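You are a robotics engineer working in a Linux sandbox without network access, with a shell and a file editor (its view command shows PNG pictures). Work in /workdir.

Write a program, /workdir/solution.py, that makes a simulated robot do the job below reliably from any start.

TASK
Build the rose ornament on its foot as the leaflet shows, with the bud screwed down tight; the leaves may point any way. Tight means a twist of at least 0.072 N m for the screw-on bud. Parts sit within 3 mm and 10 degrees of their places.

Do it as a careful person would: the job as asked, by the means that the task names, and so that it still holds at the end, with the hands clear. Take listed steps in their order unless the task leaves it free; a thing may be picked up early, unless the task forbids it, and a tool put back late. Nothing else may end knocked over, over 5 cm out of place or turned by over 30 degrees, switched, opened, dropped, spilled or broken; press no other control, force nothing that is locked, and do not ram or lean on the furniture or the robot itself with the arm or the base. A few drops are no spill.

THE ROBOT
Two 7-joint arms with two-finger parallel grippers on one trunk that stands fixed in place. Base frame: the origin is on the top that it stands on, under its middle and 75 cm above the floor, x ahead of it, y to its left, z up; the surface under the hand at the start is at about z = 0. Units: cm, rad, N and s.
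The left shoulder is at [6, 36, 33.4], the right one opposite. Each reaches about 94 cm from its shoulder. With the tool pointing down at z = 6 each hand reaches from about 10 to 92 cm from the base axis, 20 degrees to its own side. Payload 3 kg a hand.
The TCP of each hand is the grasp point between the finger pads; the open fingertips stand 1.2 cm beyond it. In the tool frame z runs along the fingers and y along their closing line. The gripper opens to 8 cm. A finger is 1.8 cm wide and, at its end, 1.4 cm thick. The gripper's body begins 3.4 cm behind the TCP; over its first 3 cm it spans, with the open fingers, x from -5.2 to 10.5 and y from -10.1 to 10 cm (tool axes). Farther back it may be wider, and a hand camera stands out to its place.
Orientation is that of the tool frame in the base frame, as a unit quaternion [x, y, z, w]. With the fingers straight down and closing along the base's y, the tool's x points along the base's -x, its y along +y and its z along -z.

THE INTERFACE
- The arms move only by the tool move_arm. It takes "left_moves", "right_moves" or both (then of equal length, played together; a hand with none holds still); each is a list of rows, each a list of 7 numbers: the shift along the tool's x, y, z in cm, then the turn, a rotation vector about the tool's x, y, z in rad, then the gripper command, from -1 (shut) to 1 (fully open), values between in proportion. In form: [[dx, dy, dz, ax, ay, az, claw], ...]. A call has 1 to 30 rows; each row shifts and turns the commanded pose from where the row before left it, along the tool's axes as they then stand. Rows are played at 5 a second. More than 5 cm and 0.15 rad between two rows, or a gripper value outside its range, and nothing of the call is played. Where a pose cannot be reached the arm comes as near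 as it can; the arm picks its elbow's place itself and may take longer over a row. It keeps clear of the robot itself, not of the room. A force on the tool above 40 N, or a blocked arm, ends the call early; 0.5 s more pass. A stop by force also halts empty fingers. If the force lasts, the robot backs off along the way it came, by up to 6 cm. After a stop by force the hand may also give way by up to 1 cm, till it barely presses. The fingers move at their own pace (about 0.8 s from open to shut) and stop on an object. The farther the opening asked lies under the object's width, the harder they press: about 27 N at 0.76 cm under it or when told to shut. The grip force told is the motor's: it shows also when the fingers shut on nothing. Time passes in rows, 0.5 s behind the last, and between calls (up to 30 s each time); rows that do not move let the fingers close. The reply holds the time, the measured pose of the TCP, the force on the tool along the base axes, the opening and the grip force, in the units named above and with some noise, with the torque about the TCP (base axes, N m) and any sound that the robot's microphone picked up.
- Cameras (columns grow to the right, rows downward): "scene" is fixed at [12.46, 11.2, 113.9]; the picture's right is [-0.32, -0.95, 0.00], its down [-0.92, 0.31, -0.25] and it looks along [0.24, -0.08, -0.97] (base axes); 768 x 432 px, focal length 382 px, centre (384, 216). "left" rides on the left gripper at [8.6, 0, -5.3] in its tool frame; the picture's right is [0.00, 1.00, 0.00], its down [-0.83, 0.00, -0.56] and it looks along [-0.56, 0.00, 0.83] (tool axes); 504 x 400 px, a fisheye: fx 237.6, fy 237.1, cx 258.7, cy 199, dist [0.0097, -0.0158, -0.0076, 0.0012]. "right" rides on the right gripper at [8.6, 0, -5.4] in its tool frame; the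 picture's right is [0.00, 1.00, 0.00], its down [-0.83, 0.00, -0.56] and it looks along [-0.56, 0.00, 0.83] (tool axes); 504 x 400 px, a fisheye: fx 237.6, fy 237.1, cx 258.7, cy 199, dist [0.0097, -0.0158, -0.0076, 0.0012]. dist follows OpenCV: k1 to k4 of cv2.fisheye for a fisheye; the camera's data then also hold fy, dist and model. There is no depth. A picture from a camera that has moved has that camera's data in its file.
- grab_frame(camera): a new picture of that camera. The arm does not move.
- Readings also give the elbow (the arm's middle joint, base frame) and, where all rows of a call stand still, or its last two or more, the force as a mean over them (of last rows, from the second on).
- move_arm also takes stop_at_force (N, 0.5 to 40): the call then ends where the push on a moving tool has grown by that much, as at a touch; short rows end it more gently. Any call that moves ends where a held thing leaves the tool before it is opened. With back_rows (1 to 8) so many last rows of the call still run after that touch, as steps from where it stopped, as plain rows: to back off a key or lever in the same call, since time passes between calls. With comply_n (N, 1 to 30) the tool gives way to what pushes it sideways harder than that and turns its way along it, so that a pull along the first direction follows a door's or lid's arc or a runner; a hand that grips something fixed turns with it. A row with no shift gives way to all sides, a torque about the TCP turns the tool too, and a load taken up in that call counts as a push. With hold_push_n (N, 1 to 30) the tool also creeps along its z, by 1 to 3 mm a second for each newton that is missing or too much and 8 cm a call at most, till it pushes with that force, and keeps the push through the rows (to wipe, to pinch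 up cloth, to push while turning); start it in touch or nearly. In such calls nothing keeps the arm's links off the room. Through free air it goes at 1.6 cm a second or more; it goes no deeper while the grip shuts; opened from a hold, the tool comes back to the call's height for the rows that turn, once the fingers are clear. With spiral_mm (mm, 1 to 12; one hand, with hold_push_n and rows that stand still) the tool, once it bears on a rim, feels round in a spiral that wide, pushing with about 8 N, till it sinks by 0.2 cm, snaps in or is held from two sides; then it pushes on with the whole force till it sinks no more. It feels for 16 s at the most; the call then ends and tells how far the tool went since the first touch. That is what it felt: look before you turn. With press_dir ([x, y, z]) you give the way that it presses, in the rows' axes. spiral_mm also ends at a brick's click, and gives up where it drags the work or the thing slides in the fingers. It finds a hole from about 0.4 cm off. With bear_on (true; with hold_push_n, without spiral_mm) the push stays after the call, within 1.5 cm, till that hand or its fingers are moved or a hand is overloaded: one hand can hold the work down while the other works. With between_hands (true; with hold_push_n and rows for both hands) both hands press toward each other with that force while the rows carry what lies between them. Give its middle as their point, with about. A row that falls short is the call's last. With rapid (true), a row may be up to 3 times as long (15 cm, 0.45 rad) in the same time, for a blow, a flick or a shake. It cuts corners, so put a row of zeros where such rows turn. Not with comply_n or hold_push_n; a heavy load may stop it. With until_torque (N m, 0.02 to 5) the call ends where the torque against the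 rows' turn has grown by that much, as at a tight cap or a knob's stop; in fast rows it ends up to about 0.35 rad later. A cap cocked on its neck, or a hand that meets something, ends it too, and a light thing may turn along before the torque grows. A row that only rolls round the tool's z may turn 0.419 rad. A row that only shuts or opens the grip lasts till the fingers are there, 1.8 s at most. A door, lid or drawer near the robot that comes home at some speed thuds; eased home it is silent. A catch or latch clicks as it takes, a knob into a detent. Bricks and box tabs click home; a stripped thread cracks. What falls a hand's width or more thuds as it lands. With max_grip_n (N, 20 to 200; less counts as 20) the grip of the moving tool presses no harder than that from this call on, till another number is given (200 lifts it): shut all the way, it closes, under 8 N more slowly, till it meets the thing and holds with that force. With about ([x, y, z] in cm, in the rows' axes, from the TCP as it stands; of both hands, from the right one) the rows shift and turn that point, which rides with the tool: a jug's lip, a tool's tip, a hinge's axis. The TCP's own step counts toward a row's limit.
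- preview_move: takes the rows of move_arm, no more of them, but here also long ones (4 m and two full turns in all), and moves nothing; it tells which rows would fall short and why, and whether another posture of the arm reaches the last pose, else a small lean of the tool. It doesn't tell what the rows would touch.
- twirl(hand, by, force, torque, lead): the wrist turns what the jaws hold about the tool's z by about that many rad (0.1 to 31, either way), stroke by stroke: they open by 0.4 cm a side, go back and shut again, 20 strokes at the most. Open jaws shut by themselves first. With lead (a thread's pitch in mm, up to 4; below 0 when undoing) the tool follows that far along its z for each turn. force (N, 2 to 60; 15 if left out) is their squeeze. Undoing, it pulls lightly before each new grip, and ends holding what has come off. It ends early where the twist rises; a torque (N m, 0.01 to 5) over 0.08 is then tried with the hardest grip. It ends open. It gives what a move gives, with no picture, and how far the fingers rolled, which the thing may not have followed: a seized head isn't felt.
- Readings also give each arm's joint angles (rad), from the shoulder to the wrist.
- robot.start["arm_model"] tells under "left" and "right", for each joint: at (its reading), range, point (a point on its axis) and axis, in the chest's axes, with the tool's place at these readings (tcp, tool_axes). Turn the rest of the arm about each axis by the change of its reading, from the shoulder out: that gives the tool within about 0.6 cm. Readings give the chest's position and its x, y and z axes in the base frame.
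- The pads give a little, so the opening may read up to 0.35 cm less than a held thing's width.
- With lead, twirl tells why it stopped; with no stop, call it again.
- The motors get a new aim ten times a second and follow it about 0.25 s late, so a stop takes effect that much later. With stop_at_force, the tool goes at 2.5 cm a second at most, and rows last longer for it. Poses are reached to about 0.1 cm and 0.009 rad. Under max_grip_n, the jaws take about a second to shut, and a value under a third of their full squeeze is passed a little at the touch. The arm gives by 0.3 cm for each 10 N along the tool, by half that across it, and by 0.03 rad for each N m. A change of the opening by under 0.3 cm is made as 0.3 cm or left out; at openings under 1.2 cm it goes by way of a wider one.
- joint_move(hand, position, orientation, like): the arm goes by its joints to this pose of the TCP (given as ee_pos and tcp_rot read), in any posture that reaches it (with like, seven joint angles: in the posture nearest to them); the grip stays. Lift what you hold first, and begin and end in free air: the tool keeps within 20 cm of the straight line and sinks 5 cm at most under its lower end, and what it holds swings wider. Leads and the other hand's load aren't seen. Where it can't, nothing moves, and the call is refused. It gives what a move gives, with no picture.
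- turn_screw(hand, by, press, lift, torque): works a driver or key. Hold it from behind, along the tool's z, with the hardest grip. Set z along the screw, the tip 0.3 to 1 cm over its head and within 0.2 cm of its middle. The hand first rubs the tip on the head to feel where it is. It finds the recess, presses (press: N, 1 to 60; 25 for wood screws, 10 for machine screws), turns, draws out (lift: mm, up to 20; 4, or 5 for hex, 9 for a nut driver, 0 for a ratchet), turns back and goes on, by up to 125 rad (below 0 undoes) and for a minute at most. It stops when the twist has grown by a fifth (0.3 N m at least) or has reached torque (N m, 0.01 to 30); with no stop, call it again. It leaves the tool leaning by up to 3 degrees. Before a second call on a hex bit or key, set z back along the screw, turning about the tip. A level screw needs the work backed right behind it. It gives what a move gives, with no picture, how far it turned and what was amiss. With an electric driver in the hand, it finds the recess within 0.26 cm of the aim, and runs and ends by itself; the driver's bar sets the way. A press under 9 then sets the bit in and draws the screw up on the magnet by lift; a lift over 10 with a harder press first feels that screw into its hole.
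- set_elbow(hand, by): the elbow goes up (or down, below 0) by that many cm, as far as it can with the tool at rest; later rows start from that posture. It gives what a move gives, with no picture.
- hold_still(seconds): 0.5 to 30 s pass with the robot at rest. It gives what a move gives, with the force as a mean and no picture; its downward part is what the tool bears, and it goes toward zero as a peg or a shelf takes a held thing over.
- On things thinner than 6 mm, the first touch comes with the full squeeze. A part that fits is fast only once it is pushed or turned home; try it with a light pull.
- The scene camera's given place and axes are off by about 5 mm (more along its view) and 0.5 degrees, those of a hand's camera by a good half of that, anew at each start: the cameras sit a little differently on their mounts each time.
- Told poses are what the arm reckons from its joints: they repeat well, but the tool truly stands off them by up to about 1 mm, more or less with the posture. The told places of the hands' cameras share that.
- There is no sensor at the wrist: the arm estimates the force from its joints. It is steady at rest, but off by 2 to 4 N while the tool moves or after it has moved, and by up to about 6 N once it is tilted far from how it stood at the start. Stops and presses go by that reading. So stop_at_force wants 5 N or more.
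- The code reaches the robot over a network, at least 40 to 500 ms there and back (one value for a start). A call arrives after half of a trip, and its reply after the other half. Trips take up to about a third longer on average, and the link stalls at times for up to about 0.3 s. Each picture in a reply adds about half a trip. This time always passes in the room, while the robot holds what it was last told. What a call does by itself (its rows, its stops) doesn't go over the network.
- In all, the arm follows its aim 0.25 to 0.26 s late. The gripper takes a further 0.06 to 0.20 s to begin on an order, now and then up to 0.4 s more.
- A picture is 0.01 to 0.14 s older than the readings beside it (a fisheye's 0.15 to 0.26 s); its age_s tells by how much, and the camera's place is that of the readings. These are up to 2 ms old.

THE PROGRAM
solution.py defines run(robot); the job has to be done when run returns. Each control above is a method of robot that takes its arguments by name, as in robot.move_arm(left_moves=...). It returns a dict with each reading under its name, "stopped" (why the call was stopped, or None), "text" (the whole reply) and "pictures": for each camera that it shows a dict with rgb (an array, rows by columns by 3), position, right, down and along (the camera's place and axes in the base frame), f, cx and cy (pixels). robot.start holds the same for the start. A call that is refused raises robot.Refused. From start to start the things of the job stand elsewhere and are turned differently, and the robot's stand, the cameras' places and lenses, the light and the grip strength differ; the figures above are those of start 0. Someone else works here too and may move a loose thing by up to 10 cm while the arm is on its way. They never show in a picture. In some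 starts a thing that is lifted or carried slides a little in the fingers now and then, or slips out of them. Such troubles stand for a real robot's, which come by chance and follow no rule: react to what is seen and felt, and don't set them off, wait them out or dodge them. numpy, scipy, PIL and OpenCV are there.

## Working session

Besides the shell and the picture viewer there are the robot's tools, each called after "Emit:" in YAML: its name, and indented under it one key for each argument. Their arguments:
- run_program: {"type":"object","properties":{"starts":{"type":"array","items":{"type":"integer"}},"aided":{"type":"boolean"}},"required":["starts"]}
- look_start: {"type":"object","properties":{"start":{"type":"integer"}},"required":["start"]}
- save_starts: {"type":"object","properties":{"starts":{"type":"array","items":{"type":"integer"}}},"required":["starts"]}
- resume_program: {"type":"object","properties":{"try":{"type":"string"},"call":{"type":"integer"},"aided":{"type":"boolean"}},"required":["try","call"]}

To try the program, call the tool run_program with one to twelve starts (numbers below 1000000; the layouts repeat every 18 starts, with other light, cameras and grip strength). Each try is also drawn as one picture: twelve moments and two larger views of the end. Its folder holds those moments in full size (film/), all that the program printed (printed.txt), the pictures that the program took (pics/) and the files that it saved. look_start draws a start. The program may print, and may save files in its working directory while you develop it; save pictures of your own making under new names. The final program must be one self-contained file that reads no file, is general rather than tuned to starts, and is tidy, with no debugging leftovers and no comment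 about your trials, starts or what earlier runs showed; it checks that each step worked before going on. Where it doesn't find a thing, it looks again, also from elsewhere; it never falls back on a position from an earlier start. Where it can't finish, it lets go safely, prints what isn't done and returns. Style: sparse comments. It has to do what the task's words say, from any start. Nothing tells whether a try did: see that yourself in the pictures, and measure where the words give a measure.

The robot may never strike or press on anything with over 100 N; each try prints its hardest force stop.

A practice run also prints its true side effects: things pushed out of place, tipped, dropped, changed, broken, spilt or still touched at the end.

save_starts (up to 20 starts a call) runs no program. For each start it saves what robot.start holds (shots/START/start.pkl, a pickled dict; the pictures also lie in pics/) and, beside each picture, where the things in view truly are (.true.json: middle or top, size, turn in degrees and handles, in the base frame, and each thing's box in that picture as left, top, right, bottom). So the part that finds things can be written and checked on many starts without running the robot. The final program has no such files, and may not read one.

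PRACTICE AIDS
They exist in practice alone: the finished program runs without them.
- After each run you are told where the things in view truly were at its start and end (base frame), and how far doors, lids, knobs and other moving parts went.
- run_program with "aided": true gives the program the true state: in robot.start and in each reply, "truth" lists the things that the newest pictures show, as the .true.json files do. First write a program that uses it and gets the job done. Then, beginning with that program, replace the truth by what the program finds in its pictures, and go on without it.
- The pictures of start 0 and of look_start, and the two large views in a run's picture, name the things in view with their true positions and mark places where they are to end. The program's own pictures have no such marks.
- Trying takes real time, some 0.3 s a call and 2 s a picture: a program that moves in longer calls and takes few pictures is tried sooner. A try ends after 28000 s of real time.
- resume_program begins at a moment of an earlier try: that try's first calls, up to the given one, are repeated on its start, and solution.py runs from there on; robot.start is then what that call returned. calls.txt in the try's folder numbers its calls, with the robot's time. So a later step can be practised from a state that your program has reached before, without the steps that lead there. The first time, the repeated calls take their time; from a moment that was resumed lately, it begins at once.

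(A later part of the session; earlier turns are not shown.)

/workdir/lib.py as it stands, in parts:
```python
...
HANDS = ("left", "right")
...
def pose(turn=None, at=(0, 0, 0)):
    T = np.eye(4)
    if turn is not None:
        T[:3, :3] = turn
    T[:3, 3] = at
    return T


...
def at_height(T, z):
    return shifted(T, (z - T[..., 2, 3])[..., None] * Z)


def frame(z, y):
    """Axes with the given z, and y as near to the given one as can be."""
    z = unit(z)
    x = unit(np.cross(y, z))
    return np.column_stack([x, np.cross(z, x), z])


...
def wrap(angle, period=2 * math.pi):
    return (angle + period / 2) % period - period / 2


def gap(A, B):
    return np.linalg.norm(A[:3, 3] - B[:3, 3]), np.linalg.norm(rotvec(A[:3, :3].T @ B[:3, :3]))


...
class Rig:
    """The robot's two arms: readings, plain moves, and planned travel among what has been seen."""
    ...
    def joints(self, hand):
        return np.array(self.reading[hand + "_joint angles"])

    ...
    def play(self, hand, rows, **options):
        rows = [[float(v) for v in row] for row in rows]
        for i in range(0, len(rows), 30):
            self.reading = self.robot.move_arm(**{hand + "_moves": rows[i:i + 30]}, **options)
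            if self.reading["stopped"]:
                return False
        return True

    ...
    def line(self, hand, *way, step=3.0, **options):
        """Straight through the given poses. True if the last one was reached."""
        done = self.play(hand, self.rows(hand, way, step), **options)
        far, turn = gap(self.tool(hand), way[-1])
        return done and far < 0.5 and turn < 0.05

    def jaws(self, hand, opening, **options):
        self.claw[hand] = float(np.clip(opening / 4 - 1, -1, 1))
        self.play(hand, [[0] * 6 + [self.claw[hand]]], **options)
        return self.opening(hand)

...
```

```bash
cd /workdir; for s in 234 244 235; do echo == $s; sed -n '/^screw/,$p' runs/055_start$s/log.txt | grep -E "YAW|twirl|play<tighten" | cut -c1-150 | sed 's/scores.*//; s/move_arm play<tighten<screw<step//' | tail -12; done
```

```text
== 234
  call 528 twirl screw<step<run<run [12.96 -5.06 21.46] F[0.8, 0.9, 1.0] M[-0.03, 0.23, 0.22] w4.76  ['fingers rolled: 8.919']
  call 529 twirl screw<step<run<run [12.92 -5.02 21.17] F[1.1, 0.1, 2.3] M[0.16, 0.16, 0.0] w4.72  ['fingers rolled: 9.372']
  call 530 twirl screw<step<run<run [12.95 -4.95 20.96] F[-0.3, 0.9, 1.6] M[-0.05, 0.03, 0.03] w4.72  ['fingers rolled: 10.489']
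  call 531 twirl screw<step<run<run [12.95 -5.01 20.75] F[0.6, 0.7, 1.2] M[0.01, 0.11, 0.03] w4.72  ['fingers rolled: 7.714']
  YAW 0.4 true foot 1.0 cup 1.0 rel 2.0 
  YAW 0.2 true foot 1.0 cup 1.0 rel 348.0 
  YAW -0.1 true foot 0.0 cup 0.0 rel 336.0 
  YAW -0.4 true foot 0.0 cup 0.0 rel 322.0 
  YAW -1.1 true foot 0.0 cup 0.0 rel 308.0 
  YAW -2.2 true foot 0.0 cup -1.0 rel 295.0 
  YAW -2.5 true foot -1.0 cup -2.0 rel 282.0 
  YAW -7.8 true foot -6.0 cup -7.0 rel 274.0 
== 244
  call 517 twirl screw<step<run<run [25.55 -4.02 21.64] F[0.5, -0.4, 1.7] M[0.14, 0.11, -0.03] w4.7  ['fingers rolled: 12.566']
  call 518 twirl screw<step<run<run [25.56 -4.02 21.4 ] F[1.9, 0.3, 1.4] M[0.08, 0.21, -0.11] w4.7  ['fingers rolled: 13.998']
  call 519 twirl screw<step<run<run [25.55 -4.03 21.18] F[1.5, -0.7, 1.1] M[0.24, 0.31, -0.02] w4.7  ['fingers rolled: 9.931']
  YAW 9.4 true foot 10.0 cup 10.0 rel 143.0 
  YAW 9.4 true foot 10.0 cup 10.0 rel 129.0 
  YAW 9.4 true foot 10.0 cup 10.0 rel 115.0 
  YAW 9.0 true foot 10.0 cup 9.0 rel 102.0 
  YAW 7.9 true foot 10.0 cup 8.0 rel 88.0 
  YAW 7.4 true foot 9.0 cup 8.0 rel 75.0 
  YAW 5.5 true foot 7.0 cup 6.0 rel 64.0 
  YAW -0.0 true foot 2.0 cup 0.0 rel 55.0 
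== 235
  call 442 twirl screw<step<run<run [23.64 -1.77 21.4 ] F[0.7, 0.0, -1.1] M[0.09, 0.1, -0.03] w4.75  ['fingers rolled: 13.998']
  call 443 twirl screw<step<run<run [23.67 -1.72 21.18] F[-0.2, 0.1, -0.6] M[0.03, -0.1, -0.02] w4.75  ['fingers rolled: 8.5']
  YAW -5.3 true foot -4.0 cup -4.0 rel 68.0 
  YAW -5.3 true foot -3.0 cup -4.0 rel 53.0 
  YAW -5.2 true foot -3.0 cup -4.0 rel 39.0 
  YAW -5.8 true foot -3.0 cup -5.0 rel 25.0 
  YAW -6.8 true foot -3.0 cup -6.0 rel 11.0 
  YAW -6.8 true foot -3.0 cup -6.0 rel 358.0 
  YAW -7.0 true foot -4.0 cup -6.0 rel 345.0 
  YAW -7.3 true foot -4.0 cup -6.0 rel 332.0 
  YAW -8.8 true foot -5.0 cup -8.0 rel 320.0 
  YAW -12.5 true foot -9.0 cup -12.0 rel 315.0 
```

```bash
cd /workdir; cat x_tight.py | head -60; grep -l "x_tight\|until_torque" runs/0[012]*/solution.py | tr '\n' ' '
```

```text
import sys
def run(robot):
    sys.stdout = open('log.txt', 'w', buffering=1)
    start = dict(robot.start)
    import pickle
    class R: pass
    rig = Rig.__new__(Rig); rig.robot = robot; rig.reading = robot.start; rig.claw = dict.fromkeys(HANDS, 0.2)
    hand = min(HANDS, key=lambda h: abs(robot.start[h + '_ee_pos'][2] - 21.2) + abs(robot.start[h + '_ee_pos'][1]) / 10)
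    tr = {}
    def truth():
        for t in robot.grab_frame(camera=hand).get('truth') or []: tr[t['name']] = t
        b, f = tr['screw-on bud'], tr.get('ornament foot', dict(yaw=0, centre=0))
        return 'rel %.0f foot %.0f %s' % ((b['yaw'] - f['yaw']) % 360, f['yaw'], f['centre'])
    def twist(n=3):
        out = []
        for _ in range(n):
            rig.reading = robot.hold_still(seconds=0.5); out.append(rig.reading[hand + '_moment'][2])
        return out
    print(hand, rig.joints(hand), truth())
    rig.jaws(hand, 4.8)
    q7 = rig.joints(hand)[6]
    if q7 < 0: rig.play(hand, [[0, 0, 0, 0, 0, -0.3, 0.2]] * int(-q7 / 0.3))
    tool = at_height(pose(frame(-Z, rig.tool(hand)[:3, 1]), rig.tool(hand)[:3, 3]), 21.37)
    for k in range(10):
        rig.line(hand, tool, step=1.0)
        w = rig.jaws(hand, 0, max_grip_n=45)
        before = twist(2)
        rig.play(hand, [[0] * 6 + [-1]] * 8 + [[0, 0, 0, 0, 0, 0.04, -1]] * 10, hold_push_n=12)
        m = rig.reading[hand + '_moment'][2]; z = rig.reading[hand + '_ee_pos'][2]
        a = twist(); F = rig.reading[hand + '_wrist_force']; t = truth()
        rig.jaws(hand, 4.8)
        b = twist()
        print(k, w, 'z', z, F, 'before', before, 'end', m, a, 'open', b, 'diff %.2f' % (np.mean(a) - np.mean(b)), t, '|', truth(), [l for l in rig.reading['text'].split('\n') if 'heard' in l])
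runs/018_start0/solution.py runs/019_start36/solution.py runs/019_start52/solution.py runs/020_start36/solution.py runs/020_start52/solution.py runs/021_start36/solution.py runs/022_start36/solution.py runs/023_start54/solution.py runs/023_start57/solution.py runs/024_start54/solution.py runs/024_start57/solution.py runs/025_start57/solution.py runs/026_start55/solution.py runs/026_start56/solution.py runs/026_start57/solution.py runs/026_start58/solution.py runs/026_start59/solution.py runs/026_start61/solution.py runs/027_start0/solution.py runs/028_start55/solution.py runs/028_start59/solution.py runs/028_start64/solution.py runs/028_start69/solution.py runs/028_start71/solution.py 
```

```bash
cd /workdir; for f in $(grep -l "def twist" runs/*/solution.py); do d=$(dirname $f); echo $d; cut -c1-230 $d/log.txt | head -12; done; ls start0/pics
```

```text
runs/044_start134
right [ 0.333 -0.237  0.635  2.637  0.197  0.716 -0.543] rel 198 foot 42 [30.4, -2.3, 8.7]
0 3.03 z 21.32 [-1.2, -2.1, 10.3] before [0.13, 0.11] end 0.02 [0.03, 0.02, 0.03] open [-0.03, -0.03, -0.01] diff 0.05 rel 176 foot 42 [30.4, -2.3, 8.7] | rel 176 foot 42 [30.4, -2.3, 8.7] []
1 3.06 z 20.99 [-1.1, -3.7, 13.7] before [0.1, 0.11] end -0.03 [0.0, 0.0, 0.0] open [0.04, 0.07, 0.06] diff -0.06 rel 153 foot 42 [30.4, -2.3, 8.7] | rel 153 foot 42 [30.4, -2.3, 8.7] []
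2 3.02 z 20.91 [-2.2, -3.3, 13.1] before [0.1, 0.1] end 0.02 [0.03, 0.05, 0.03] open [0.08, 0.09, 0.1] diff -0.05 rel 130 foot 42 [30.4, -2.3, 8.7] | rel 130 foot 42 [30.4, -2.3, 8.7] []
3 3.0 z 20.92 [2.3, -3.1, 12.8] before [0.1, 0.1] end 0.12 [0.15, 0.13, 0.12] open [0.1, 0.09, 0.09] diff 0.04 rel 107 foot 42 [30.4, -2.3, 8.7] | rel 107 foot 42 [30.4, -2.3, 8.7] []
4 3.06 z 20.85 [2.3, 0.2, 10.2] before [0.16, 0.15] end 0.12 [0.1, 0.1, 0.09] open [-0.02, -0.01, -0.02] diff 0.11 rel 84 foot 42 [30.4, -2.3, 8.7] | rel 84 foot 42 [30.4, -2.3, 8.7] []
5 3.07 z 20.93 [0.7, -2.0, 11.9] before [-0.06, -0.07] end 0.1 [0.05, 0.06, 0.08] open [0.09, 0.08, 0.08] diff -0.02 rel 62 foot 42 [30.4, -2.2, 8.7] | rel 62 foot 42 [30.4, -2.2, 8.7] []
6 3.02 z 20.86 [-1.6, -3.0, 13.4] before [0.05, 0.04] end -0.08 [-0.08, -0.08, -0.08] open [0.0, 0.0, -0.01] diff -0.08 rel 39 foot 42 [30.4, -2.2, 8.7] | rel 39 foot 42 [30.4, -2.2, 8.7] []
7 2.99 z 20.86 [0.0, -2.1, 10.3] before [-0.04, -0.01] end 0.15 [0.13, 0.12, 0.1] open [0.12, 0.12, 0.11] diff 0.00 rel 16 foot 42 [30.4, -2.2, 8.7] | rel 16 foot 42 [30.4, -2.2, 8.7] []
8 3.04 z 20.88 [-0.9, 2.3, 10.2] before [-0.14, -0.16] end 0.34 [0.26, 0.26, 0.25] open [0.17, 0.17, 0.18] diff 0.08 rel 356 foot 39 [30.5, -2.0, 8.7] | rel 356 foot 39 [30.5, -2.0, 8.7] []
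9 3.07 z 20.84 [-0.3, 1.8, 12.3] before [-0.04, -0.03] end 0.4 [0.27, 0.22, 0.18] open [0.06, 0.06, 0.07] diff 0.16 rel 345 foot 29 [30.5, -1.9, 8.7] | rel 345 foot 29 [30.5, -1.9, 8.7] []
000_left.json
000_left.png
000_right.json
000_right.png
000_scene.json
000_scene.png
```

```bash
cd /workdir; python3 - <<'E'
import glob,re
w=lambda a,p:(a+p/2)%p-p/2
for d in sorted(glob.glob('runs/04[89]_*')+glob.glob('runs/05[1-5]_*')):
    R=[[float(x) for x in m] for m in re.findall(r'YAW (\S+) true foot (\S+) cup (\S+) rel (\S+)',open(d+'/log.txt').read())]
    if len(R)<3: continue
    print(d[5:8]+'/'+d[-3:],' '.join('%d:%d'%(-w(b[3]-a[3],360),-w(b[1]-a[1],72)) for a,b in list(zip(R,R[1:]))[-4:]),'(%.1f)'%-w(R[-1][0]-R[-2][0],72),end=' | ')
E
```

```text
048/149 8:4 2:0 1:0 1:6 (6.5) | 048/150 0:0 0:2 0:0 1:2 (2.8) | 048/151 10:3 14:0 10:1 6:7 (7.8) | 048/152 0:1 0:3 1:1 0:3 (2.6) | 048/153 14:0 13:1 11:2 10:3 (3.2) | 048/155 13:1 13:0 10:3 10:3 (2.3) | 048/157 13:0 14:0 12:1 10:4 (4.2) | 048/158 14:0 14:0 11:2 2:11 (10.9) | 048/159 14:0 12:1 12:1 8:5 (4.7) | 048/160 13:0 14:0 10:3 4:8 (7.6) | 049/165 13:0 13:0 9:4 2:12 (11.9) | 051/175 1:0 0:3 0:1 0:6 (5.7) | 051/183 14:0 13:0 11:2 2:11 (10.9) | 052/174 14:0 10:2 2:1 0:3 (2.5) | 052/176 13:0 13:0 10:3 5:3 (3.0) | 052/177 10:3 0:1 0:0 0:4 (3.9) | 052/178 13:0 10:3 3:2 1:2 (2.2) | 052/179 13:0 13:0 12:1 7:6 (5.3) | 052/180 5:2 7:1 0:2 0:2 (2.1) | 052/184 14:0 14:0 11:2 10:4 (4.5) | 052/185 14:0 13:0 12:1 6:7 (6.6) | 053/199 0:2 1:0 0:1 0:3 (3.0) | 053/200 13:0 12:1 2:2 2:8 (8.5) | 053/201 11:2 10:3 0:2 2:1 (2.5) | 053/202 14:0 13:0 9:2 7:5 (4.4) | 053/203 10:3 9:5 5:8 9:5 (26.9) | 053/204 7:1 4:1 3:2 5:8 (8.2) | 053/205 12:0 10:3 11:1 0:4 (3.5) | 053/206 1:1 1:1 0:0 0:5 (4.6) | 053/208 0:1 1:1 1:2 3:4 (4.3) | 053/211 0:1 1:1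 0:1 0:10 (9.6) | 053/213 11:2 12:2 12:1 10:3 (4.0) | 053/215 13:1 12:0 11:2 6:6 (5.7) | 054/201 13:0 6:0 5:3 7:5 (5.0) | 054/203 11:2 12:1 11:2 0:6 (5.4) | 054/217 13:0 14:0 11:2 7:6 (5.9) | 054/220 14:0 11:2 10:2 6:4 (4.5) | 054/226 14:0 13:0 10:1 7:5 (4.9) | 054/229 12:1 3:1 0:1 0:3 (2.5) | 054/231 13:0 14:0 8:5 11:2 (2.9) | 054/233 13:1 11:2 13:0 -1:4 (3.1) | 055/234 14:0 13:0 13:1 8:5 (5.3) | 055/235 13:1 13:0 12:1 5:4 (3.7) | 055/236 12:1 13:1 5:3 7:5 (5.5) | 055/237 11:2 0:2 0:1 0:4 (3.6) | 055/238 9:4 2:0 0:1 2:3 (2.7) | 055/239 14:0 12:1 9:2 9:4 (3.4) | 055/244 14:0 13:1 11:2 9:5 (5.5) | 055/247 13:1 12:1 1:2 3:3 (3.5) | 055/249 14:0 8:5 12:1 10:3 (3.5) | 055/251 14:0 14:0 11:2 9:4 (4.8) | 
```

```bash
cd /workdir; grep -h "crack" runs/*/log.txt | head -3; cat runs/055_start234/printed.txt | tail -3 | cut -c1-300; for r in 055_start234 055_start244 054_start231 055_start249; do echo $r $(grep twirl runs/$r/calls.txt | tail -1); done; sed -n 531,545p runs/055_start234/calls.txt
cat > x_tight2.py <<'E'


import sys
def run(robot):
    sys.stdout = open('log.txt', 'w', buffering=1)
    rig = Rig.__new__(Rig); rig.robot = robot; rig.reading = robot.start; rig.claw = dict.fromkeys(HANDS, 0.2)
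    hand = min(HANDS, key=lambda h: abs(robot.start[h + '_ee_pos'][2] - 21.2) + abs(robot.start[h + '_ee_pos'][1]) / 10)
    print(robot.start['text'])
    tr = {}
    def truth():
        for t in robot.grab_frame(camera=hand).get('truth') or []: tr[t['name']] = t
        b, f = tr['screw-on bud'], tr.get('ornament foot', dict(yaw=0, centre=0))
        return (b['yaw'] - f['yaw']) % 360, f['yaw'], f['centre']
    rig.jaws(hand, 4.8)
    q7 = rig.joints(hand)[6]
    if abs(q7) > 0.5: rig.play(hand, [[0, 0, 0, 0, 0, 0.3 * np.sign(q7), 0.2]] * int(abs(q7) / 0.3))
    tool = at_height(pose(frame(-Z, rig.tool(hand)[:3, 1]), rig.tool(hand)[:3, 3]), 21.37)
    last = truth()
    for k in range(16):
        tool[:2, 3] = last[2][:2]
        rig.line(hand, tool, step=1.0)
        w = rig.jaws(hand, 0, max_grip_n=45)
        press = 10 if k < 13 else 18
        m = [rig.reading[hand + '_moment'][2]]
        rig.play(hand, [[0] * 6 + [-1]] * 8 + [[0, 0, 0, 0, 0, 0.04, -1]] * 6, hold_push_n=press)
        m.append(rig.reading[hand + '_moment'][2]); z = rig.reading[hand + '_ee_pos'][2]; F = rig.reading[hand + '_wrist_force']; g = rig.reading[hand + '_gripper_force']
        turned = math.degrees(gap(rig.tool(hand), tool)[1]); heard = [l for l in rig.reading['text'].split('\n') if 'heard' in l]
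        rig.jaws(hand, 4.8); m.append(rig.reading[hand + '_moment'][2])
        now = truth()
        print(k, 'w', w, 'grip', g, 'z', z, F, 'M', m, 'hand %.0f bud %.0f foot %.0f' % (turned, -wrap(now[0] - last[0], 360), -wrap(now[1] - last[1], 360)), now, heard, rig.reading['stopped'] or '')
        last = now
E
cat lib.py x_tight2.py > solution.py
```

```text
055_start234 531 1249.5 s twirl
055_start244 519 1176.2 s twirl
054_start231 544 1284.1 s twirl
055_start249 547 1201.8 s twirl
531 1249.5 s twirl
532 1250.3 s move_arm
533 1251.5 s move_arm
534 1252.3 s move_arm
535 1253.5 s hold_still
536 1253.5 s grab_frame
537 1256.8 s move_arm
538 1258.5 s move_arm
539 1261.8 s move_arm
540 1263.3 s move_arm
541 1264.7 s move_arm
542 1265.8 s hold_still
543 1266.0 s grab_frame
544 1269.1 s move_arm
545 1270.3 s move_arm
```

```bash
cd /workdir && ls && cat x_tight2.py && cat src/k_job.py
```

```text
__pycache__
ba.py
ba1.pkl
ba_init.pkl
ba_init.py
base.py
bound.pkl
buds.pkl
buds2.pkl
build_data.py
close.pkl
cr.py
data.py
dv.py
e1.py
e2.py
e3.py
e4.py
e40.py
e41.py
e42.py
e43.py
e44.py
e5.py
e6.py
ed.py
hand_0.04_0.04.pkl
hand_0_0.04.pkl
hand_cases.pkl
k_job_v1.bak
lg.sh
lg2.sh
lib.py
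lib_old.py
lv.sh
m0.png
m1.png
m2.png
mk.sh
pics
rb.py
runs
shapes0.py
shots
solution.py
src
src_033
src_042
src_048
src_051
src_053
start0
survey_cases.pkl
t1.py
t10.py
t100.py
t101.py
t102.py
t103.py
t104.py
t105.py
t106.py
t107.py
t108.py
t108_0.txt
t108_1.txt
t109.py
t11.py
t12.py
t13.py
t14.py
t15.py
t16.py
t17.py
t18.py
t19.py
t2.py
t20.py
t21.py
t22.py
t23.py
t24.py
t25.py
t26.py
t27.py
t28.py
t29.py
t3.py
t30.py
t31.py
t32.py
t33.py
t34.py
t35.py
t36.py
t37.py
t38.py
t39.py
t4.py
t40.py
t41.py
t42.py
t43.py
t44.py
t45.py
t46.py
t47.py
t48.py
t49.py
t5.py
t50.py
t51.py
t52.py
t53.py
t54.py
t55.py
t56.py
t57.py
t58.py
t59.py
t6.py
t60.py
t61.py
t62.py
t63.py
t64.py
t65.py
t66.py
t67.py
t68.py
t7.py
t70.py
t71.py
t72.py
t73.py
t74.py
t8.py
t80.py
t81.py
t82.py
t9.py
t90.py
t91.py
t92.py
t93.py
t94.py
t95.py
t96.py
t97.py
t98.py
t99.py
t_bud0.py
t_close.py
t_col.py
t_end.py
t_find.py
t_fing.py
t_fit0.py
t_kin.py
t_ov.py
t_plan.py
t_rank.py
t_show.py
t_stem0.py
t_sv.py
t_yaw.py
truth.py
truths.txt
tt.py
unused.py
viz.py
x_arm.py
x_base.py
x_data.py
x_dev.py
x_drop.py
x_flip.py
x_hand.py
x_look.py
x_p1.py
x_phys.py
x_phys2.py
x_prev.py
x_probe.py
x_ref.py
x_res.py
x_rest.py
x_screw.py
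x_tight.py
x_tight2.py
x_tol.py
x_watch.py
x_wedge.py


import sys
def run(robot):
    sys.stdout = open('log.txt', 'w', buffering=1)
    rig = Rig.__new__(Rig); rig.robot = robot; rig.reading = robot.start; rig.claw = dict.fromkeys(HANDS, 0.2)
    hand = min(HANDS, key=lambda h: abs(robot.start[h + '_ee_pos'][2] - 21.2) + abs(robot.start[h + '_ee_pos'][1]) / 10)
    print(robot.start['text'])
    tr = {}
    def truth():
        for t in robot.grab_frame(camera=hand).get('truth') or []: tr[t['name']] = t
        b, f = tr['screw-on bud'], tr.get('ornament foot', dict(yaw=0, centre=0))
        return (b['yaw'] - f['yaw']) % 360, f['yaw'], f['centre']
    rig.jaws(hand, 4.8)
    q7 = rig.joints(hand)[6]
    if abs(q7) > 0.5: rig.play(hand, [[0, 0, 0, 0, 0, 0.3 * np.sign(q7), 0.2]] * int(abs(q7) / 0.3))
    tool = at_height(pose(frame(-Z, rig.tool(hand)[:3, 1]), rig.tool(hand)[:3, 3]), 21.37)
    last = truth()
    for k in range(16):
        tool[:2, 3] = last[2][:2]
        rig.line(hand, tool, step=1.0)
        w = rig.jaws(hand, 0, max_grip_n=45)
        press = 10 if k < 13 else 18
        m = [rig.reading[hand + '_moment'][2]]
        rig.play(hand, [[0] * 6 + [-1]] * 8 + [[0, 0, 0, 0, 0, 0.04, -1]] * 6, hold_push_n=press)
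        m.append(rig.reading[hand + '_moment'][2]); z = rig.reading[hand + '_ee_pos'][2]; F = rig.reading[hand + '_wrist_force']; g = rig.reading[hand + '_gripper_force']
        turned = math.degrees(gap(rig.tool(hand), tool)[1]); heard = [l for l in rig.reading['text'].split('\n') if 'heard' in l]
        rig.jaws(hand, 4.8); m.append(rig.reading[hand + '_moment'][2])
        now = truth()
        print(k, 'w', w, 'grip', g, 'z', z, F, 'M', m, 'hand %.0f bud %.0f foot %.0f' % (turned, -wrap(now[0] - last[0], 360), -wrap(now[1] - last[1], 360)), now, heard, rig.reading['stopped'] or '')
        last = now


Pick = namedtuple("Pick", "hand grasp posture lift")
# Where a hand can put back what it holds, and how far it opens to let go.
Hold = namedtuple("Hold", "origin opening")
NEAR, APART, CRAMPED, EMPTY = 3.5, 12, 4, 0.12
# A bud that lies nearer than this to the stem would be hemmed in by the leaves and petals.
HEMMED = 17.5
# The bud runs free for this many radians; the rest is turned with the foot pressed down, or the foot would turn too.
THREAD = 36.5


class Job:
    """Builds the rose, part by part."""

    def __init__(self, robot):
        self.rig = Rig(robot)
        self.table = Table(self.rig)
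        self.way_out = dict.fromkeys(HANDS, ())
        self.held = dict.fromkeys(HANDS)
        self.tried, self.early_shifts = [], 0
        self.astray = self.tight = False

    def go(self, hand, *way, **options):
        rig = self.rig
        if not rig.line(hand, *way, **options) and (rig.reading["stopped"] or not rig.line(hand, way[-1], **options)):
            raise Trouble("the %s hand did not get there: %s" % (hand, rig.reading["stopped"] or "it fell short"))

    def feel(self, hand, goal, step=0.3):
        """Goes gently toward the goal until something is in the way. Returns how much was left to go."""
        left = gap(self.rig.tool(hand), goal)[0]
        for _ in range(4):
            self.rig.line(hand, goal, step=step, stop_at_force=6)
            before, left = left, gap(self.rig.tool(hand), goal)[0]
            if not self.rig.reading["stopped"] or left < 0.15 or before - left < 0.2:
                break
        return left

    def leave(self, hand):
        way, self.way_out[hand] = self.way_out[hand], ()
        if len(way):
            self.go(hand, *way)

    def way_off(self, name, tools, opening):
        """Where the hand goes first once it has let go on the stem. A leaf has to slide off the lower finger lengthwise."""
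        if name == "leaf collar" and opening < 3:
            return shifted(tools, 5.5 * unit((tools[..., :3, 3] - self.table.on_axis(0)) * [1, 1, 0]) - 0.6 * Z)
        return backed(tools, 4 * (opening < 3))

    def placings(self, name, G, opening):
        """For each turn on the stem: the part's pose at height zero, how far down the hand can take it, and its way off."""
        table = self.table
        yaws = np.arange(5) * FIFTH if SHAPES[name].fold == 5 else np.arange(0, 360, 20) * DEG
        seats = np.array([table.foot @ pose(rot(yaw * Z)) for yaw in yaws])
        if name in WALLS and opening < 3:
            lowest = np.full(len(seats), min(SEAT[name] + 0.6, SHOULDER - 0.48))
        else:
            heights = [19, 18, 16.8] if name == "bud" else [*np.arange(18, SEAT[name] + 0.3, -0.6), SEAT[name] + 0.1]
            tools, solids = np.array([at_height(seats, z) @ G for z in heights]), table.solids(name)
            clear = (hand_gap(tools, opening, solids) > 0.25) & (hand_bottom(tools, opening) > 2)
            if opening < 3:
                clear &= hand_gap(self.way_off(name, tools, opening), opening, solids) > 0.25
            lowest = np.append(np.inf, heights)[np.logical_and.accumulate(clear, 0).sum(0)]
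            good = lowest <= (heights[-1] if name == "bud" else SHOULDER - 1.2)
            seats, lowest = seats[good], lowest[good]
        return seats, lowest, self.way_off(name, at_height(seats, lowest) @ G, opening)

    def over(self, seats, G):
        """The tool's poses with the part just over the ornament, and a little off from there."""
        above = at_height(seats, self.table.top() + 1.5) @ G
        return above, shifted(backed(above, 4), 2.5 * Z)

    def plan_place(self, hand, name, G, placings):
        """The easiest of the placings: its cost, the posture to begin in, the part's pose and its lowest height."""
        rig, (seats, lowest, off) = self.rig, placings
        if not len(seats):
            return np.inf, None, None, None
        above, ready = self.over(seats, G)
        down = at_height(seats, lowest) @ G
        q, found = rig.arms[hand].postures(ready)
        passed, good = rig.follow(hand, q, [above, (above + down) / 2, down, off])
        cost = rig.effort(hand, q) + rig.arms[hand].strain(passed[:, 2]) + 0.05 * (lowest - SEAT[name])
        room = np.minimum(rig.working_room(hand, passed[:, 2]), rig.working_room(hand, passed[:, 3]))
        cost[~(found & good) | (room < 0.5)] = np.inf
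        i = cost.argmin()
        return cost[i], q[i], seats[i], lowest[i]

    def roomy(self, name, T, grasps, around):
        """Those of the grasps of the part at T that the hand has room for, each after its cost."""
        floor, lying = BOARD * (apply(T, SHAPES[name].points)[:, 2].min() > 0.5), abs(T[2, 2]) < 0.7
        for grasp in grasps:
            tool = T @ grasp.tool
            back = max(0, floor + 0.3 - hand_bottom(tool, grasp.opening)) / max(-tool[2, 2], 0.01)
            if tool[2, 2] > -0.45 or back > (0.75 if grasp.width > 1 else 0.3):
                continue
            tool = backed(tool, back)
            cost = crowding([backed(tool, by) for by in (0, NEAR / 2, NEAR)], grasp.opening, *around)
            if np.isfinite(cost):
                cost += grasp.cost + 0.5 * back + self.mistrust(tool) + abs(tool[2, 1]) * (grasp.width > 1) * lying
                pinches_more = self.table.stranded(name) and hand_gap(tool, grasp.width, around[0]) < 0
                yield cost + pinches_more, grasp._replace(tool=inv(T) @ tool)

    def mistrust(self, tool):
        return sum(2 for tried in self.tried if np.all(np.less(gap(tried, tool), (1.5, 0.3))))

    def lifts(self, T):
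        """The ways up from a part, as shifts: straight, higher than the ornament, or away from an arm's base."""
        up, high = (max(2, z - T[2, 3]) * Z for z in (11, self.table.top() + 4))
        if T[2, 3] > 8:
            return [np.maximum(high, 8 * Z)]
        away = min((T[:3, 3] - arm.shoulder for arm in self.rig.arms.values()), key=np.linalg.norm) * [1, 1, 0]
        asides = [rot(turn * Z) @ unit(away) for turn in (0, 0.9, -0.9) if np.linalg.norm(away) < 28]
        return [up, high] + [up + 9 * aside for aside in asides] + [up + 5 * Z + 4 * aside for aside in asides]

    def reachings(self, T, options, around):
        """Which arm can carry out each option: a cost, a grasp and three poses to pass. The easiest come first."""
        if not options:
            return []
        rig, picks = self.rig, {}
        near, tools, ends = np.swapaxes([way for _, _, way in options], 0, 1)
        for lift, hand in itertools.product(self.lifts(T), HANDS):
            arm, hover = rig.arms[hand], shifted(near, lift)
            q, found = arm.postures(hover)
            passed, good = rig.follow(hand, q, [(hover + near) / 2, near, tools, ends, shifted(ends, lift)])
            room = np.min([rig.working_room(hand, passed[:, k]) for k in (0, 2, 3)], 0)
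            effort = rig.effort(hand, q) + arm.strain(passed[:, 2]) + 0.04 * np.linalg.norm(lift)
            for i in np.flatnonzero(found & good & (room > 0.3) & np.isfinite(effort)):
                (cost, grasp, _), known = options[i], picks.get((hand, i), (np.inf,))
                if cost + effort[i] < known[0]:
                    way = np.array([shifted(P, share * lift) for P in (near[i], ends[i]) for share in (0.3, 0.65, 1)])
                    cost += effort[i] + 0.5 * crowding(way, grasp.opening, *around)
                    picks[hand, i] = min(known, (cost, Pick(hand, grasp, q[i], lift)), key=first)
        return sorted((pick for pick in picks.values() if np.isfinite(pick[0])), key=first)

    def pickings(self, name, T, grasps, most=None):
        """The ways to take the part at T, as (cost, pick); the easiest come first."""
        around = self.table.around(name, T)
        options = [(cost, grasp, [backed(T @ grasp.tool, NEAR), T @ grasp.tool, shifted(T @ grasp.tool, 1.5 * Z)])
                   for cost, grasp in itertools.islice(self.roomy(name, T, grasps, around), most)]
        return self.reachings(T, options, around)

    def fingertips(self, point, around):
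        """Poses of the open hand with a fingertip at the point, each after its cost."""
        tools = shifted(touches(), point)
        for tool in tools[hand_bottom(tools, 8) > BOARD + 0.3]:
            if np.isfinite(cost := crowding([tool], 8, *around)):
                yield cost + self.mistrust(tool), tool

    def plan_drag(self, name, T):
        """A fingertip's place, behind a part that lies or on one that stands; its kind is the shift to where there is room."""
        solids, clutter = around = self.table.around(name, T)
        cloud, middle, lying = apply(T, SHAPES[name].cloud), middle_of(name, T) * [1, 1, 0], abs(T[2, 2]) < 0.7
        others, floor, shifts = cKDTree(np.concatenate(around)[:, :2]), cloud[:, 2].min(), []
        for far, turn in itertools.product((4.5, 9)[:1 + (floor > 0.5)], range(0, 360, 20)):
            by = far * heading(turn * DEG)
            rooms = others.query((middle + np.linspace(0, 1, 8)[:, None] * by)[:, :2])[0]
            if rooms.min() > 1.5 and rooms[-1] > rooms[0] - 0.5:
                cost = min((cost for cost, _ in self.roomy(name, shifted(T, by), plain_grasps(name), around)), default=6)
                shifts.append((cost - 0.3 * rooms[-1] + 0.1 * far + 2 * lying * abs(unit(by) @ T[:3, 2]), by))
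        # A fingertip may come twice as deep into the clutter's rim as a grasp.
        around, options, tips = (solids, clutter[::2]), [], None
        for cost, by in sorted(shifts, key=first)[:6]:
            if lying:
                ahead, aside = ((cloud - middle) @ way for way in (unit(by), np.cross(Z, unit(by))))
                point, spared = middle + (ahead[abs(aside) < 1.2].min() - 0.8) * unit(by) + (max(floor, 0.4) + 0.9) * Z, cloud
            else:
                central = np.linalg.norm(cloud[:, :2] - middle[:2], axis=1) < 1.7
                point, spared = middle + cloud[central, 2].max() * Z, cloud[~central]
            if lying or tips is None:
                tips = list(itertools.islice(self.fingertips(point, (np.concatenate([solids, spared]), around[1])), 150))
            for room, tool in tips:
                way = np.array([shifted(tool, 3 * Z), tool, shifted(tool, by / 2), shifted(tool, by)])
                if np.isfinite(total := cost + room + crowding(way, 8, *around) + crowding(way[:1], 8, cloud, cloud[:0])):
                    options.append((total, Grasp(by, inv(T) @ tool, 8, 8, 0), way[[0, 1, 3]]))
        picks = self.reachings(T, options, around)
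        if not picks:
            raise Trouble("there is no way to get at the %s" % name)
        return picks[0][1]

    def plan_pick(self, name, T):
        """The easiest grasp with which the part can also be put on the stem, after its cost."""
        nominal = {grasp.kind: grasp for grasp in GRASPS[name]}
        placings, costs, best = {}, {}, (np.inf, None)
        picks = self.pickings(name, T, plain_grasps(name))
        for cost, pick in picks:
            if cost >= min(best[0], picks[0][0] + CRAMPED):
                break
            grasp = nominal[pick.grasp.kind]
            if grasp.kind not in placings:
                placings[grasp.kind] = self.placings(name, grasp.tool, grasp.opening)
            key = pick.hand, grasp.kind
            if key not in costs:
                costs[key] = self.plan_place(pick.hand, name, grasp.tool, placings[grasp.kind])[0]
            if cost + costs[key] < best[0]:
                best = cost + costs[key], pick
        return best

    def plan_shift(self, name, T):
        """A grasp, and the posture and pose in which it lays the part down where it is easy to take."""
< truncated lines 425-532 >
...in_hand(giver, name, G)
        G = self.grip(name, rig.tool(giver) @ inv(G), pick)
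        origin = pose(frame(-Z, Y), self.held[giver].origin[:3, 3])
        origin[2, 3] -= apply(origin, rig.load[pick.hand])[:, 2].min()
        self.held[pick.hand] = Hold(origin, pick.grasp.opening)
        self.way_out = {giver: [backed(rig.tool(giver), APART)], pick.hand: ()}
        self.let_go(giver)
        self.leave(giver)
        rig.use(pick.hand)
        return pick, self.in_hand(pick.hand, name, G)

    def in_hand(self, hand, name, G, view=None):
        """How the part now sits in the hand."""
        view = view or self.rig.look(hand)
        score, T = between_fingers(SHAPES[name], view.tool @ inv(G), view)
        if score < 0.55 or view.opening < EMPTY:
            raise Trouble("the %s does not sit in the hand as it should" % name)
        return inv(T) @ view.tool

    def let_go(self, hand, opening=None):
        self.rig.jaws(hand, opening or self.held[hand].opening)
        self.held[hand] = self.rig.load[hand] = None

    def set_down(self, hand, goal):
        """Lowers what is held to where the tool's goal has it rest, lets go and draws back."""
        self.way_out[hand] = [self.rig.tool(hand)]
        self.go(hand, shifted(goal, 2.5 * Z), step=1.5)
        self.feel(hand, goal)
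        tool = self.rig.tool(hand)
        self.way_out[hand] = [backed(tool, NEAR), at_height(backed(tool, NEAR), 16)]
        self.let_go(hand)
        self.leave(hand)
        return tool

    def drag(self, name, T):
        """Draws or pushes a part that can't be gripped out of its corner, with a fingertip."""
        rig, (hand, touch, posture, lift) = self.rig, self.plan_drag(name, T)
        tool, by, standing = T @ touch.tool, touch.kind, abs(T[2, 2]) > 0.7
        self.tried.append(tool)
        rig.use(hand)
        rig.travel(hand, posture)
        rig.jaws(hand, 8)
        self.way_out[hand] = [shifted(tool, 3 * Z), rig.tool(hand)]
        if self.feel(hand, shifted(tool, 3 * Z), 0.5) > 0.5 or self.feel(hand, shifted(tool, -0.8 * standing * Z), 0.2) > 1.5:
            raise Trouble("the fingertip does not get to the %s" % name)
        tool = rig.tool(hand)
        rig.line(hand, shifted(tool, by), step=0.4, stop_at_force=15)
        self.way_out[hand] = [shifted(rig.tool(hand), 3 * Z), shifted(rig.tool(hand), lift)]
        self.table.loose[name] = [(0, shifted(T, (rig.tool(hand) - tool)[:3, 3] * [1, 1, 0]))]
        self.table.refresh()
        self.leave(hand)

    def shift(self, name, T):
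        """Lays the part down elsewhere."""
        if not (plan := self.plan_shift(name, T)):
            return self.drag(name, T)
        pick, q, rest = plan
        G = self.take(name, T, pick, rest=rest)
        self.rig.travel(pick.hand, q)
        G = self.in_hand(pick.hand, name, G)
        self.table.loose[name] = [(0, self.set_down(pick.hand, rest @ G) @ inv(G))]
        self.table.refresh()

    def sight(self, hand, name, G):
        """Looks at the held part and at the foot, from aside if the one hides the other. Returns how the part is held."""
        rig, table, ready = self.rig, self.table, self.rig.tool(hand)
        aside = 6 * unit(np.cross(Z, (ready @ rig.camera[hand])[:3, 3] - table.on_axis(0)))
        tools = np.array([ready, shifted(ready, 2 * Z + aside), shifted(ready, 2 * Z - aside)])
        for k, q in enumerate(rig.follow(hand, np.tile(rig.joints(hand), (3, 1)), [tools])[0][:, 0]):
            if k == 0 or rig.reach(hand, q):
                view = rig.look(hand)
                G = self.in_hand(hand, name, G, view)
                with suppress(Trouble):
                    table.track_foot(view, [(SHAPES[name], view.tool @ inv(G))])
                    return G
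        raise Trouble("the foot has been moved")

    def put_on(self, name, pick, G):
        """Threads the held part on the stem and lets it go."""
        rig, table, hand = self.rig, self.table, pick.hand
        cost, q, seat, lowest = self.plan_place(hand, name, G, self.placings(name, G, pick.grasp.opening))
        if not np.isfinite(cost):
            raise Trouble("the %s can't be put on as it is held" % name)
        turn = inv(table.foot) @ seat
        self.astray = True
        rig.travel(hand, q)
        G = self.sight(hand, name, G)
        above, ready = self.over(table.foot @ turn, G)
        self.way_out[hand] = [above, ready]
        self.go(hand, ready, above, step=1.5)
        if name == "bud":
            self.stand(hand, turn, G)
        else:
            self.thread(hand, name, turn, G, lowest)
        if name in WALLS:
            # A finger that opened between two cups' petals would wedge there.
            self.go(hand, shifted(rig.tool(hand), 0.25 * Z))
        out = self.way_off(name, rig.tool(hand), pick.grasp.opening)
        self.way_out[hand] = [out, at_height(out, max(ready[2, 3], table.top() + 10))]
        self.let_go(hand, 1.4 if name in WALLS else None)
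        self.leave(hand)

    def thread(self, hand, name, turn, G, lowest):
        """Lowers the part on the stem, feeling for the stem's end and then for its flats."""
        rig, table = self.rig, self.table
        at_top = [pose(None, aside) for aside in spiral(0.2, 12)]
        at_shoulder = [pose(None, aside) for aside in spiral(0.055, 36)]
        if SHAPES[name].fold == 5:
            at_shoulder = [pose(None, aside) for aside in spiral(0.1, 20)]
            at_shoulder[8:8] = [pose(rot(sign * angle * DEG * Z)) for angle in (7, 14, 21, 28, 35) for sign in (1, -1)]
        foot = centre = table.foot
        start, deepest = STEM_TOP + 0.4, (np.inf, foot)
        while True:
            self.go(hand, at_height(foot @ turn, start) @ G, step=0.5)
            if self.feel(hand, at_height(foot @ turn, lowest) @ G, 0.25) > 0.25:
                with suppress(Trouble):
                    G = self.in_hand(hand, name, G)
            T = rig.tool(hand) @ inv(G)
            reached = T[2, 3]
            if reached < max(lowest + 0.25, SHOULDER - 1.2) and angle_between(T[:3, 2], Z) < 6 * DEG:
                table.foot = foot
                return
            on_top = reached > STEM_TOP - 0.25
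            if not on_top and start > STEM_TOP:
                centre, start = foot, SHOULDER + 0.9
            deepest = min(deepest, (reached, pose(centre[:3, :3], foot[:3, 3])), key=first)
            tries = at_top if on_top else at_shoulder
            if not tries:
                raise Trouble("the %s does not go on the stem" % name)
            change = tries.pop(0)
            foot = (centre if change[:3, 3].any() else deepest[1]) @ change
            self.go(hand, at_height(T, max(start, reached + 0.3)) @ G, step=0.5)
            G = self.in_hand(hand, name, G)

    def stand(self, hand, turn, G):
        """Stands the bud on the stud. It sinks lower there than at the first touch, which is with its rim."""
        rig, table, heights = self.rig, self.table, []
        for aside in [0.5 * unit(rig.tool(hand)[:3, 1] * [1, 1, 0]), np.zeros(3), *spiral(0.09, 40)]:
            seat = shifted(table.foot, aside) @ turn
            self.go(hand, at_height(seat, STEM_TOP + 0.6) @ G, step=0.5)
            self.feel(hand, at_height(seat, STUD - 0.5) @ G, 0.25)
            heights.append(rig.tool(hand)[2, 3])
            if heights[-1] < heights[0] - 0.25 and (rig.tool(hand) @ inv(G))[2, 3] < STEM_TOP - 0.1:
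                table.foot = shifted(table.foot, aside)
                return
            self.go(hand, shifted(rig.tool(hand), 0.6 * Z), step=0.5)
            held = self.in_hand(hand, "bud", G)
            if gap(inv(held), inv(G))[0] > 0.4:
                G = held
        raise Trouble("the bud does not go on the stud")

    def add(self, name):
        table = self.table
        T = table.inspect(name)
        pick = self.plan_pick(name, T)[1]
        if pick:
            G = self.take(name, T, pick)
        elif T[2, 2] < -0.5 and (picks := self.pickings(name, T, plain_grasps(name))):
            pick = picks[0][1]
            pick, G = self.hand_over(name, pick.hand, self.take(name, T, pick))
        else:
            return table.survey() if table.surveyed != set(table.loose) else self.shift(name, T)
        self.put_on(name, pick, G)
        self.locate(name)

    def take_off(self, name):
        """Lifts off a part that lies askew on the ornament, and checks the one below it."""
        table = self.table
        self.shift(name, table.loose[name][0][1])
        if table.built:
            self.locate(list(table.built)[-1])

    def locate(self, name):
        """Finds a part anew: on the ornament if it may have got there, else with everything on the table."""
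        table = self.table
        if not (self.astray and table.on_stem(name)):
            self.astray = bool(table.built)
            table.survey()
        self.astray = name not in table.built and (name not in table.loose or table.stranded(name))

    def screw(self):
        """Screws the bud down from above, then tightens it while pressing the foot to the table."""
        rig, table = self.rig, self.table
        grip = table.on_axis(table.built["bud"][2, 3] + 5.0)
        tools = np.array([pose(rot(yaw * DEG * Z) @ DOWN, grip) for yaw in range(0, 360, 20)])
        options = []
        for hand in HANDS:
            q, found = rig.arms[hand].postures(backed(tools, 6))
            middle = (rig.arms[hand].low[6] + rig.arms[hand].high[6]) / 2
            cost = np.where(found, rig.effort(hand, q) + 0.5 * (q[:, 6] - middle) ** 2, np.inf)
            options += [(c, hand, posture, tool) for c, posture, tool in zip(cost, q, tools)]
        cost, hand, q, tool = min(options, key=first)
        if not np.isfinite(cost):
            raise Trouble("no hand gets over the bud")
        rig.use(hand)
        rig.travel(hand, q)
        rig.jaws(hand, 5)
        table.track_foot(rig.look(hand))
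        tool[:2, 3] = table.foot[:2, 3]
        self.go(hand, backed(tool, 4))
        self.way_out[hand] = [backed(tool, 8)]
        if self.feel(hand, tool) > 0.4:
            raise Trouble("the fingers can't get round the bud")
        rolled = 0
        for _ in range(7):
            rig.reading = rig.robot.twirl(hand=hand, by=min(14, THREAD - rolled), force=15, torque=0.06, lead=1.4)
            if rig.reading["stopped"] or (rolled := rolled + rig.reading["fingers rolled"]) > THREAD - 0.5:
                break
        self.way_out[hand] = [backed(rig.tool(hand), 8)]
        rig.jaws(hand, 4.8)
        rig.roll(hand, q[6])
        tool = pose(frame(-Z, rig.tool(hand)[:3, 1]), table.on_axis(SEAT["bud"] + 5.1))
        self.way_out[hand] = [backed(tool, 8)]
        tight = self.tighten(hand, tool)
        self.leave(hand)
        table.measure_foot()
        self.astray = True
        self.locate("bud")
        if not (tight and "bud" in table.built and table.built["bud"][2, 3] < SEAT["bud"] + 0.25):
            raise Trouble("the bud is not screwed down")
        self.tight = True

    def tighten(self, hand, tool):
        """Turns the bud in short strokes while pressing the foot down. True once the whole ornament has turned along,
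        by more than the cups' play: under that press this takes several times the twist that counts as tight."""
        rig, table, yaws = self.rig, self.table, []
        for _ in range(25):
            self.go(hand, tool, step=1.0)
            if table.track_turn(rig.look(hand)):
                yaws.append(yaw_of(table.foot))
                turned = wrap(np.array(yaws) - yaws[-1], FIFTH) / DEG
                if len(yaws) > 2 and turned[:2].min() > 7 and turned[-2] > 2:
                    return True
                tool = pose(tool[:3, :3], table.on_axis(tool[2, 3]))
                self.way_out[hand] = [backed(tool, 8)]
                self.go(hand, tool, step=1.0)
            if abs(rig.jaws(hand, 0, max_grip_n=45) - 3.0) < 0.5:
                rig.play(hand, [[0] * 6 + [-1]] * 8 + [[0, 0, 0, 0, 0, 0.04, -1]] * 6, hold_push_n=10)
            rig.jaws(hand, 4.8)
        return False

    def recover(self):
        """Puts back what is held and takes the hands out of the work."""
        rig = self.rig
        rig.pause()
        for hand in HANDS:
            if self.held[hand] and (rig.opening(hand) < EMPTY or rig.load[hand] is None):
                self.let_go(hand)
            self.leave(hand)
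        for hand, hold in self.held.items():
            if hold:
                rig.use(hand)
                hover = at_height(hold.origin, max(16, hold.origin[2, 3] + 9))
                if max(gap(at_height(rig.tool(hand), hover[2, 3]), hover)) > 0.5:
                    rig.travel(hand, rig.arms[hand].postures([hover])[0][0])
                self.set_down(hand, hold.origin)
                self.astray = False

    def step(self, name):
        """The next thing to do, with the named part next in turn."""
        bud = self.table.loose.get("bud")
        hemmed = bud and np.linalg.norm(self.table.from_stem("bud", bud[0][1])) < HEMMED
        if name is None:
            self.screw()
        elif self.table.stranded(name):
            print("The %s lies askew on the ornament." % name)
            self.take_off(name)
        elif name != "bud" and hemmed and self.early_shifts < 3:
            self.early_shifts += 1
            self.shift("bud", self.table.inspect("bud"))
        else:
            self.add(name)

    def run(self):
        rig, table = self.rig, self.table
        for hand in HANDS:
            rig.line(hand, at_height(rig.tool(hand), 42))
        steps, known = Counter(), False
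        while not self.tight:
            name = next((name for name in SEAT if name not in table.built), None)
            steps[name] += 1
            if steps[name] > 20:
                return self.give_up()
            try:
                if known:
                    self.step(name)
                else:
                    self.recover()
                    self.locate(name or "bud")
                    known = True
            except (Trouble, rig.robot.Refused) as trouble:
                print("Trouble:", trouble)
                known = False
        self.withdraw()
        print("The rose is built and its bud is tight.")

    def withdraw(self):
        for hand in HANDS:
            with suppress(Trouble):
                self.rig.use(hand)

    def give_up(self):
        with suppress(Trouble):
            self.recover()
        for hand in filter(self.held.get, HANDS):
            self.feel(hand, at_height(self.rig.tool(hand), 1.5), 0.5)
            self.let_go(hand)
            self.rig.line(hand, shifted(self.rig.tool(hand), 12 * Z))
        self.withdraw()
        missing = [name for name in SEAT if name not in self.table.built]
        print("Not done: " + "".join("the %s is not on the stem, " % name for name in missing) + "the bud is not tight.")


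def run(robot):
    Job(robot).run()
```

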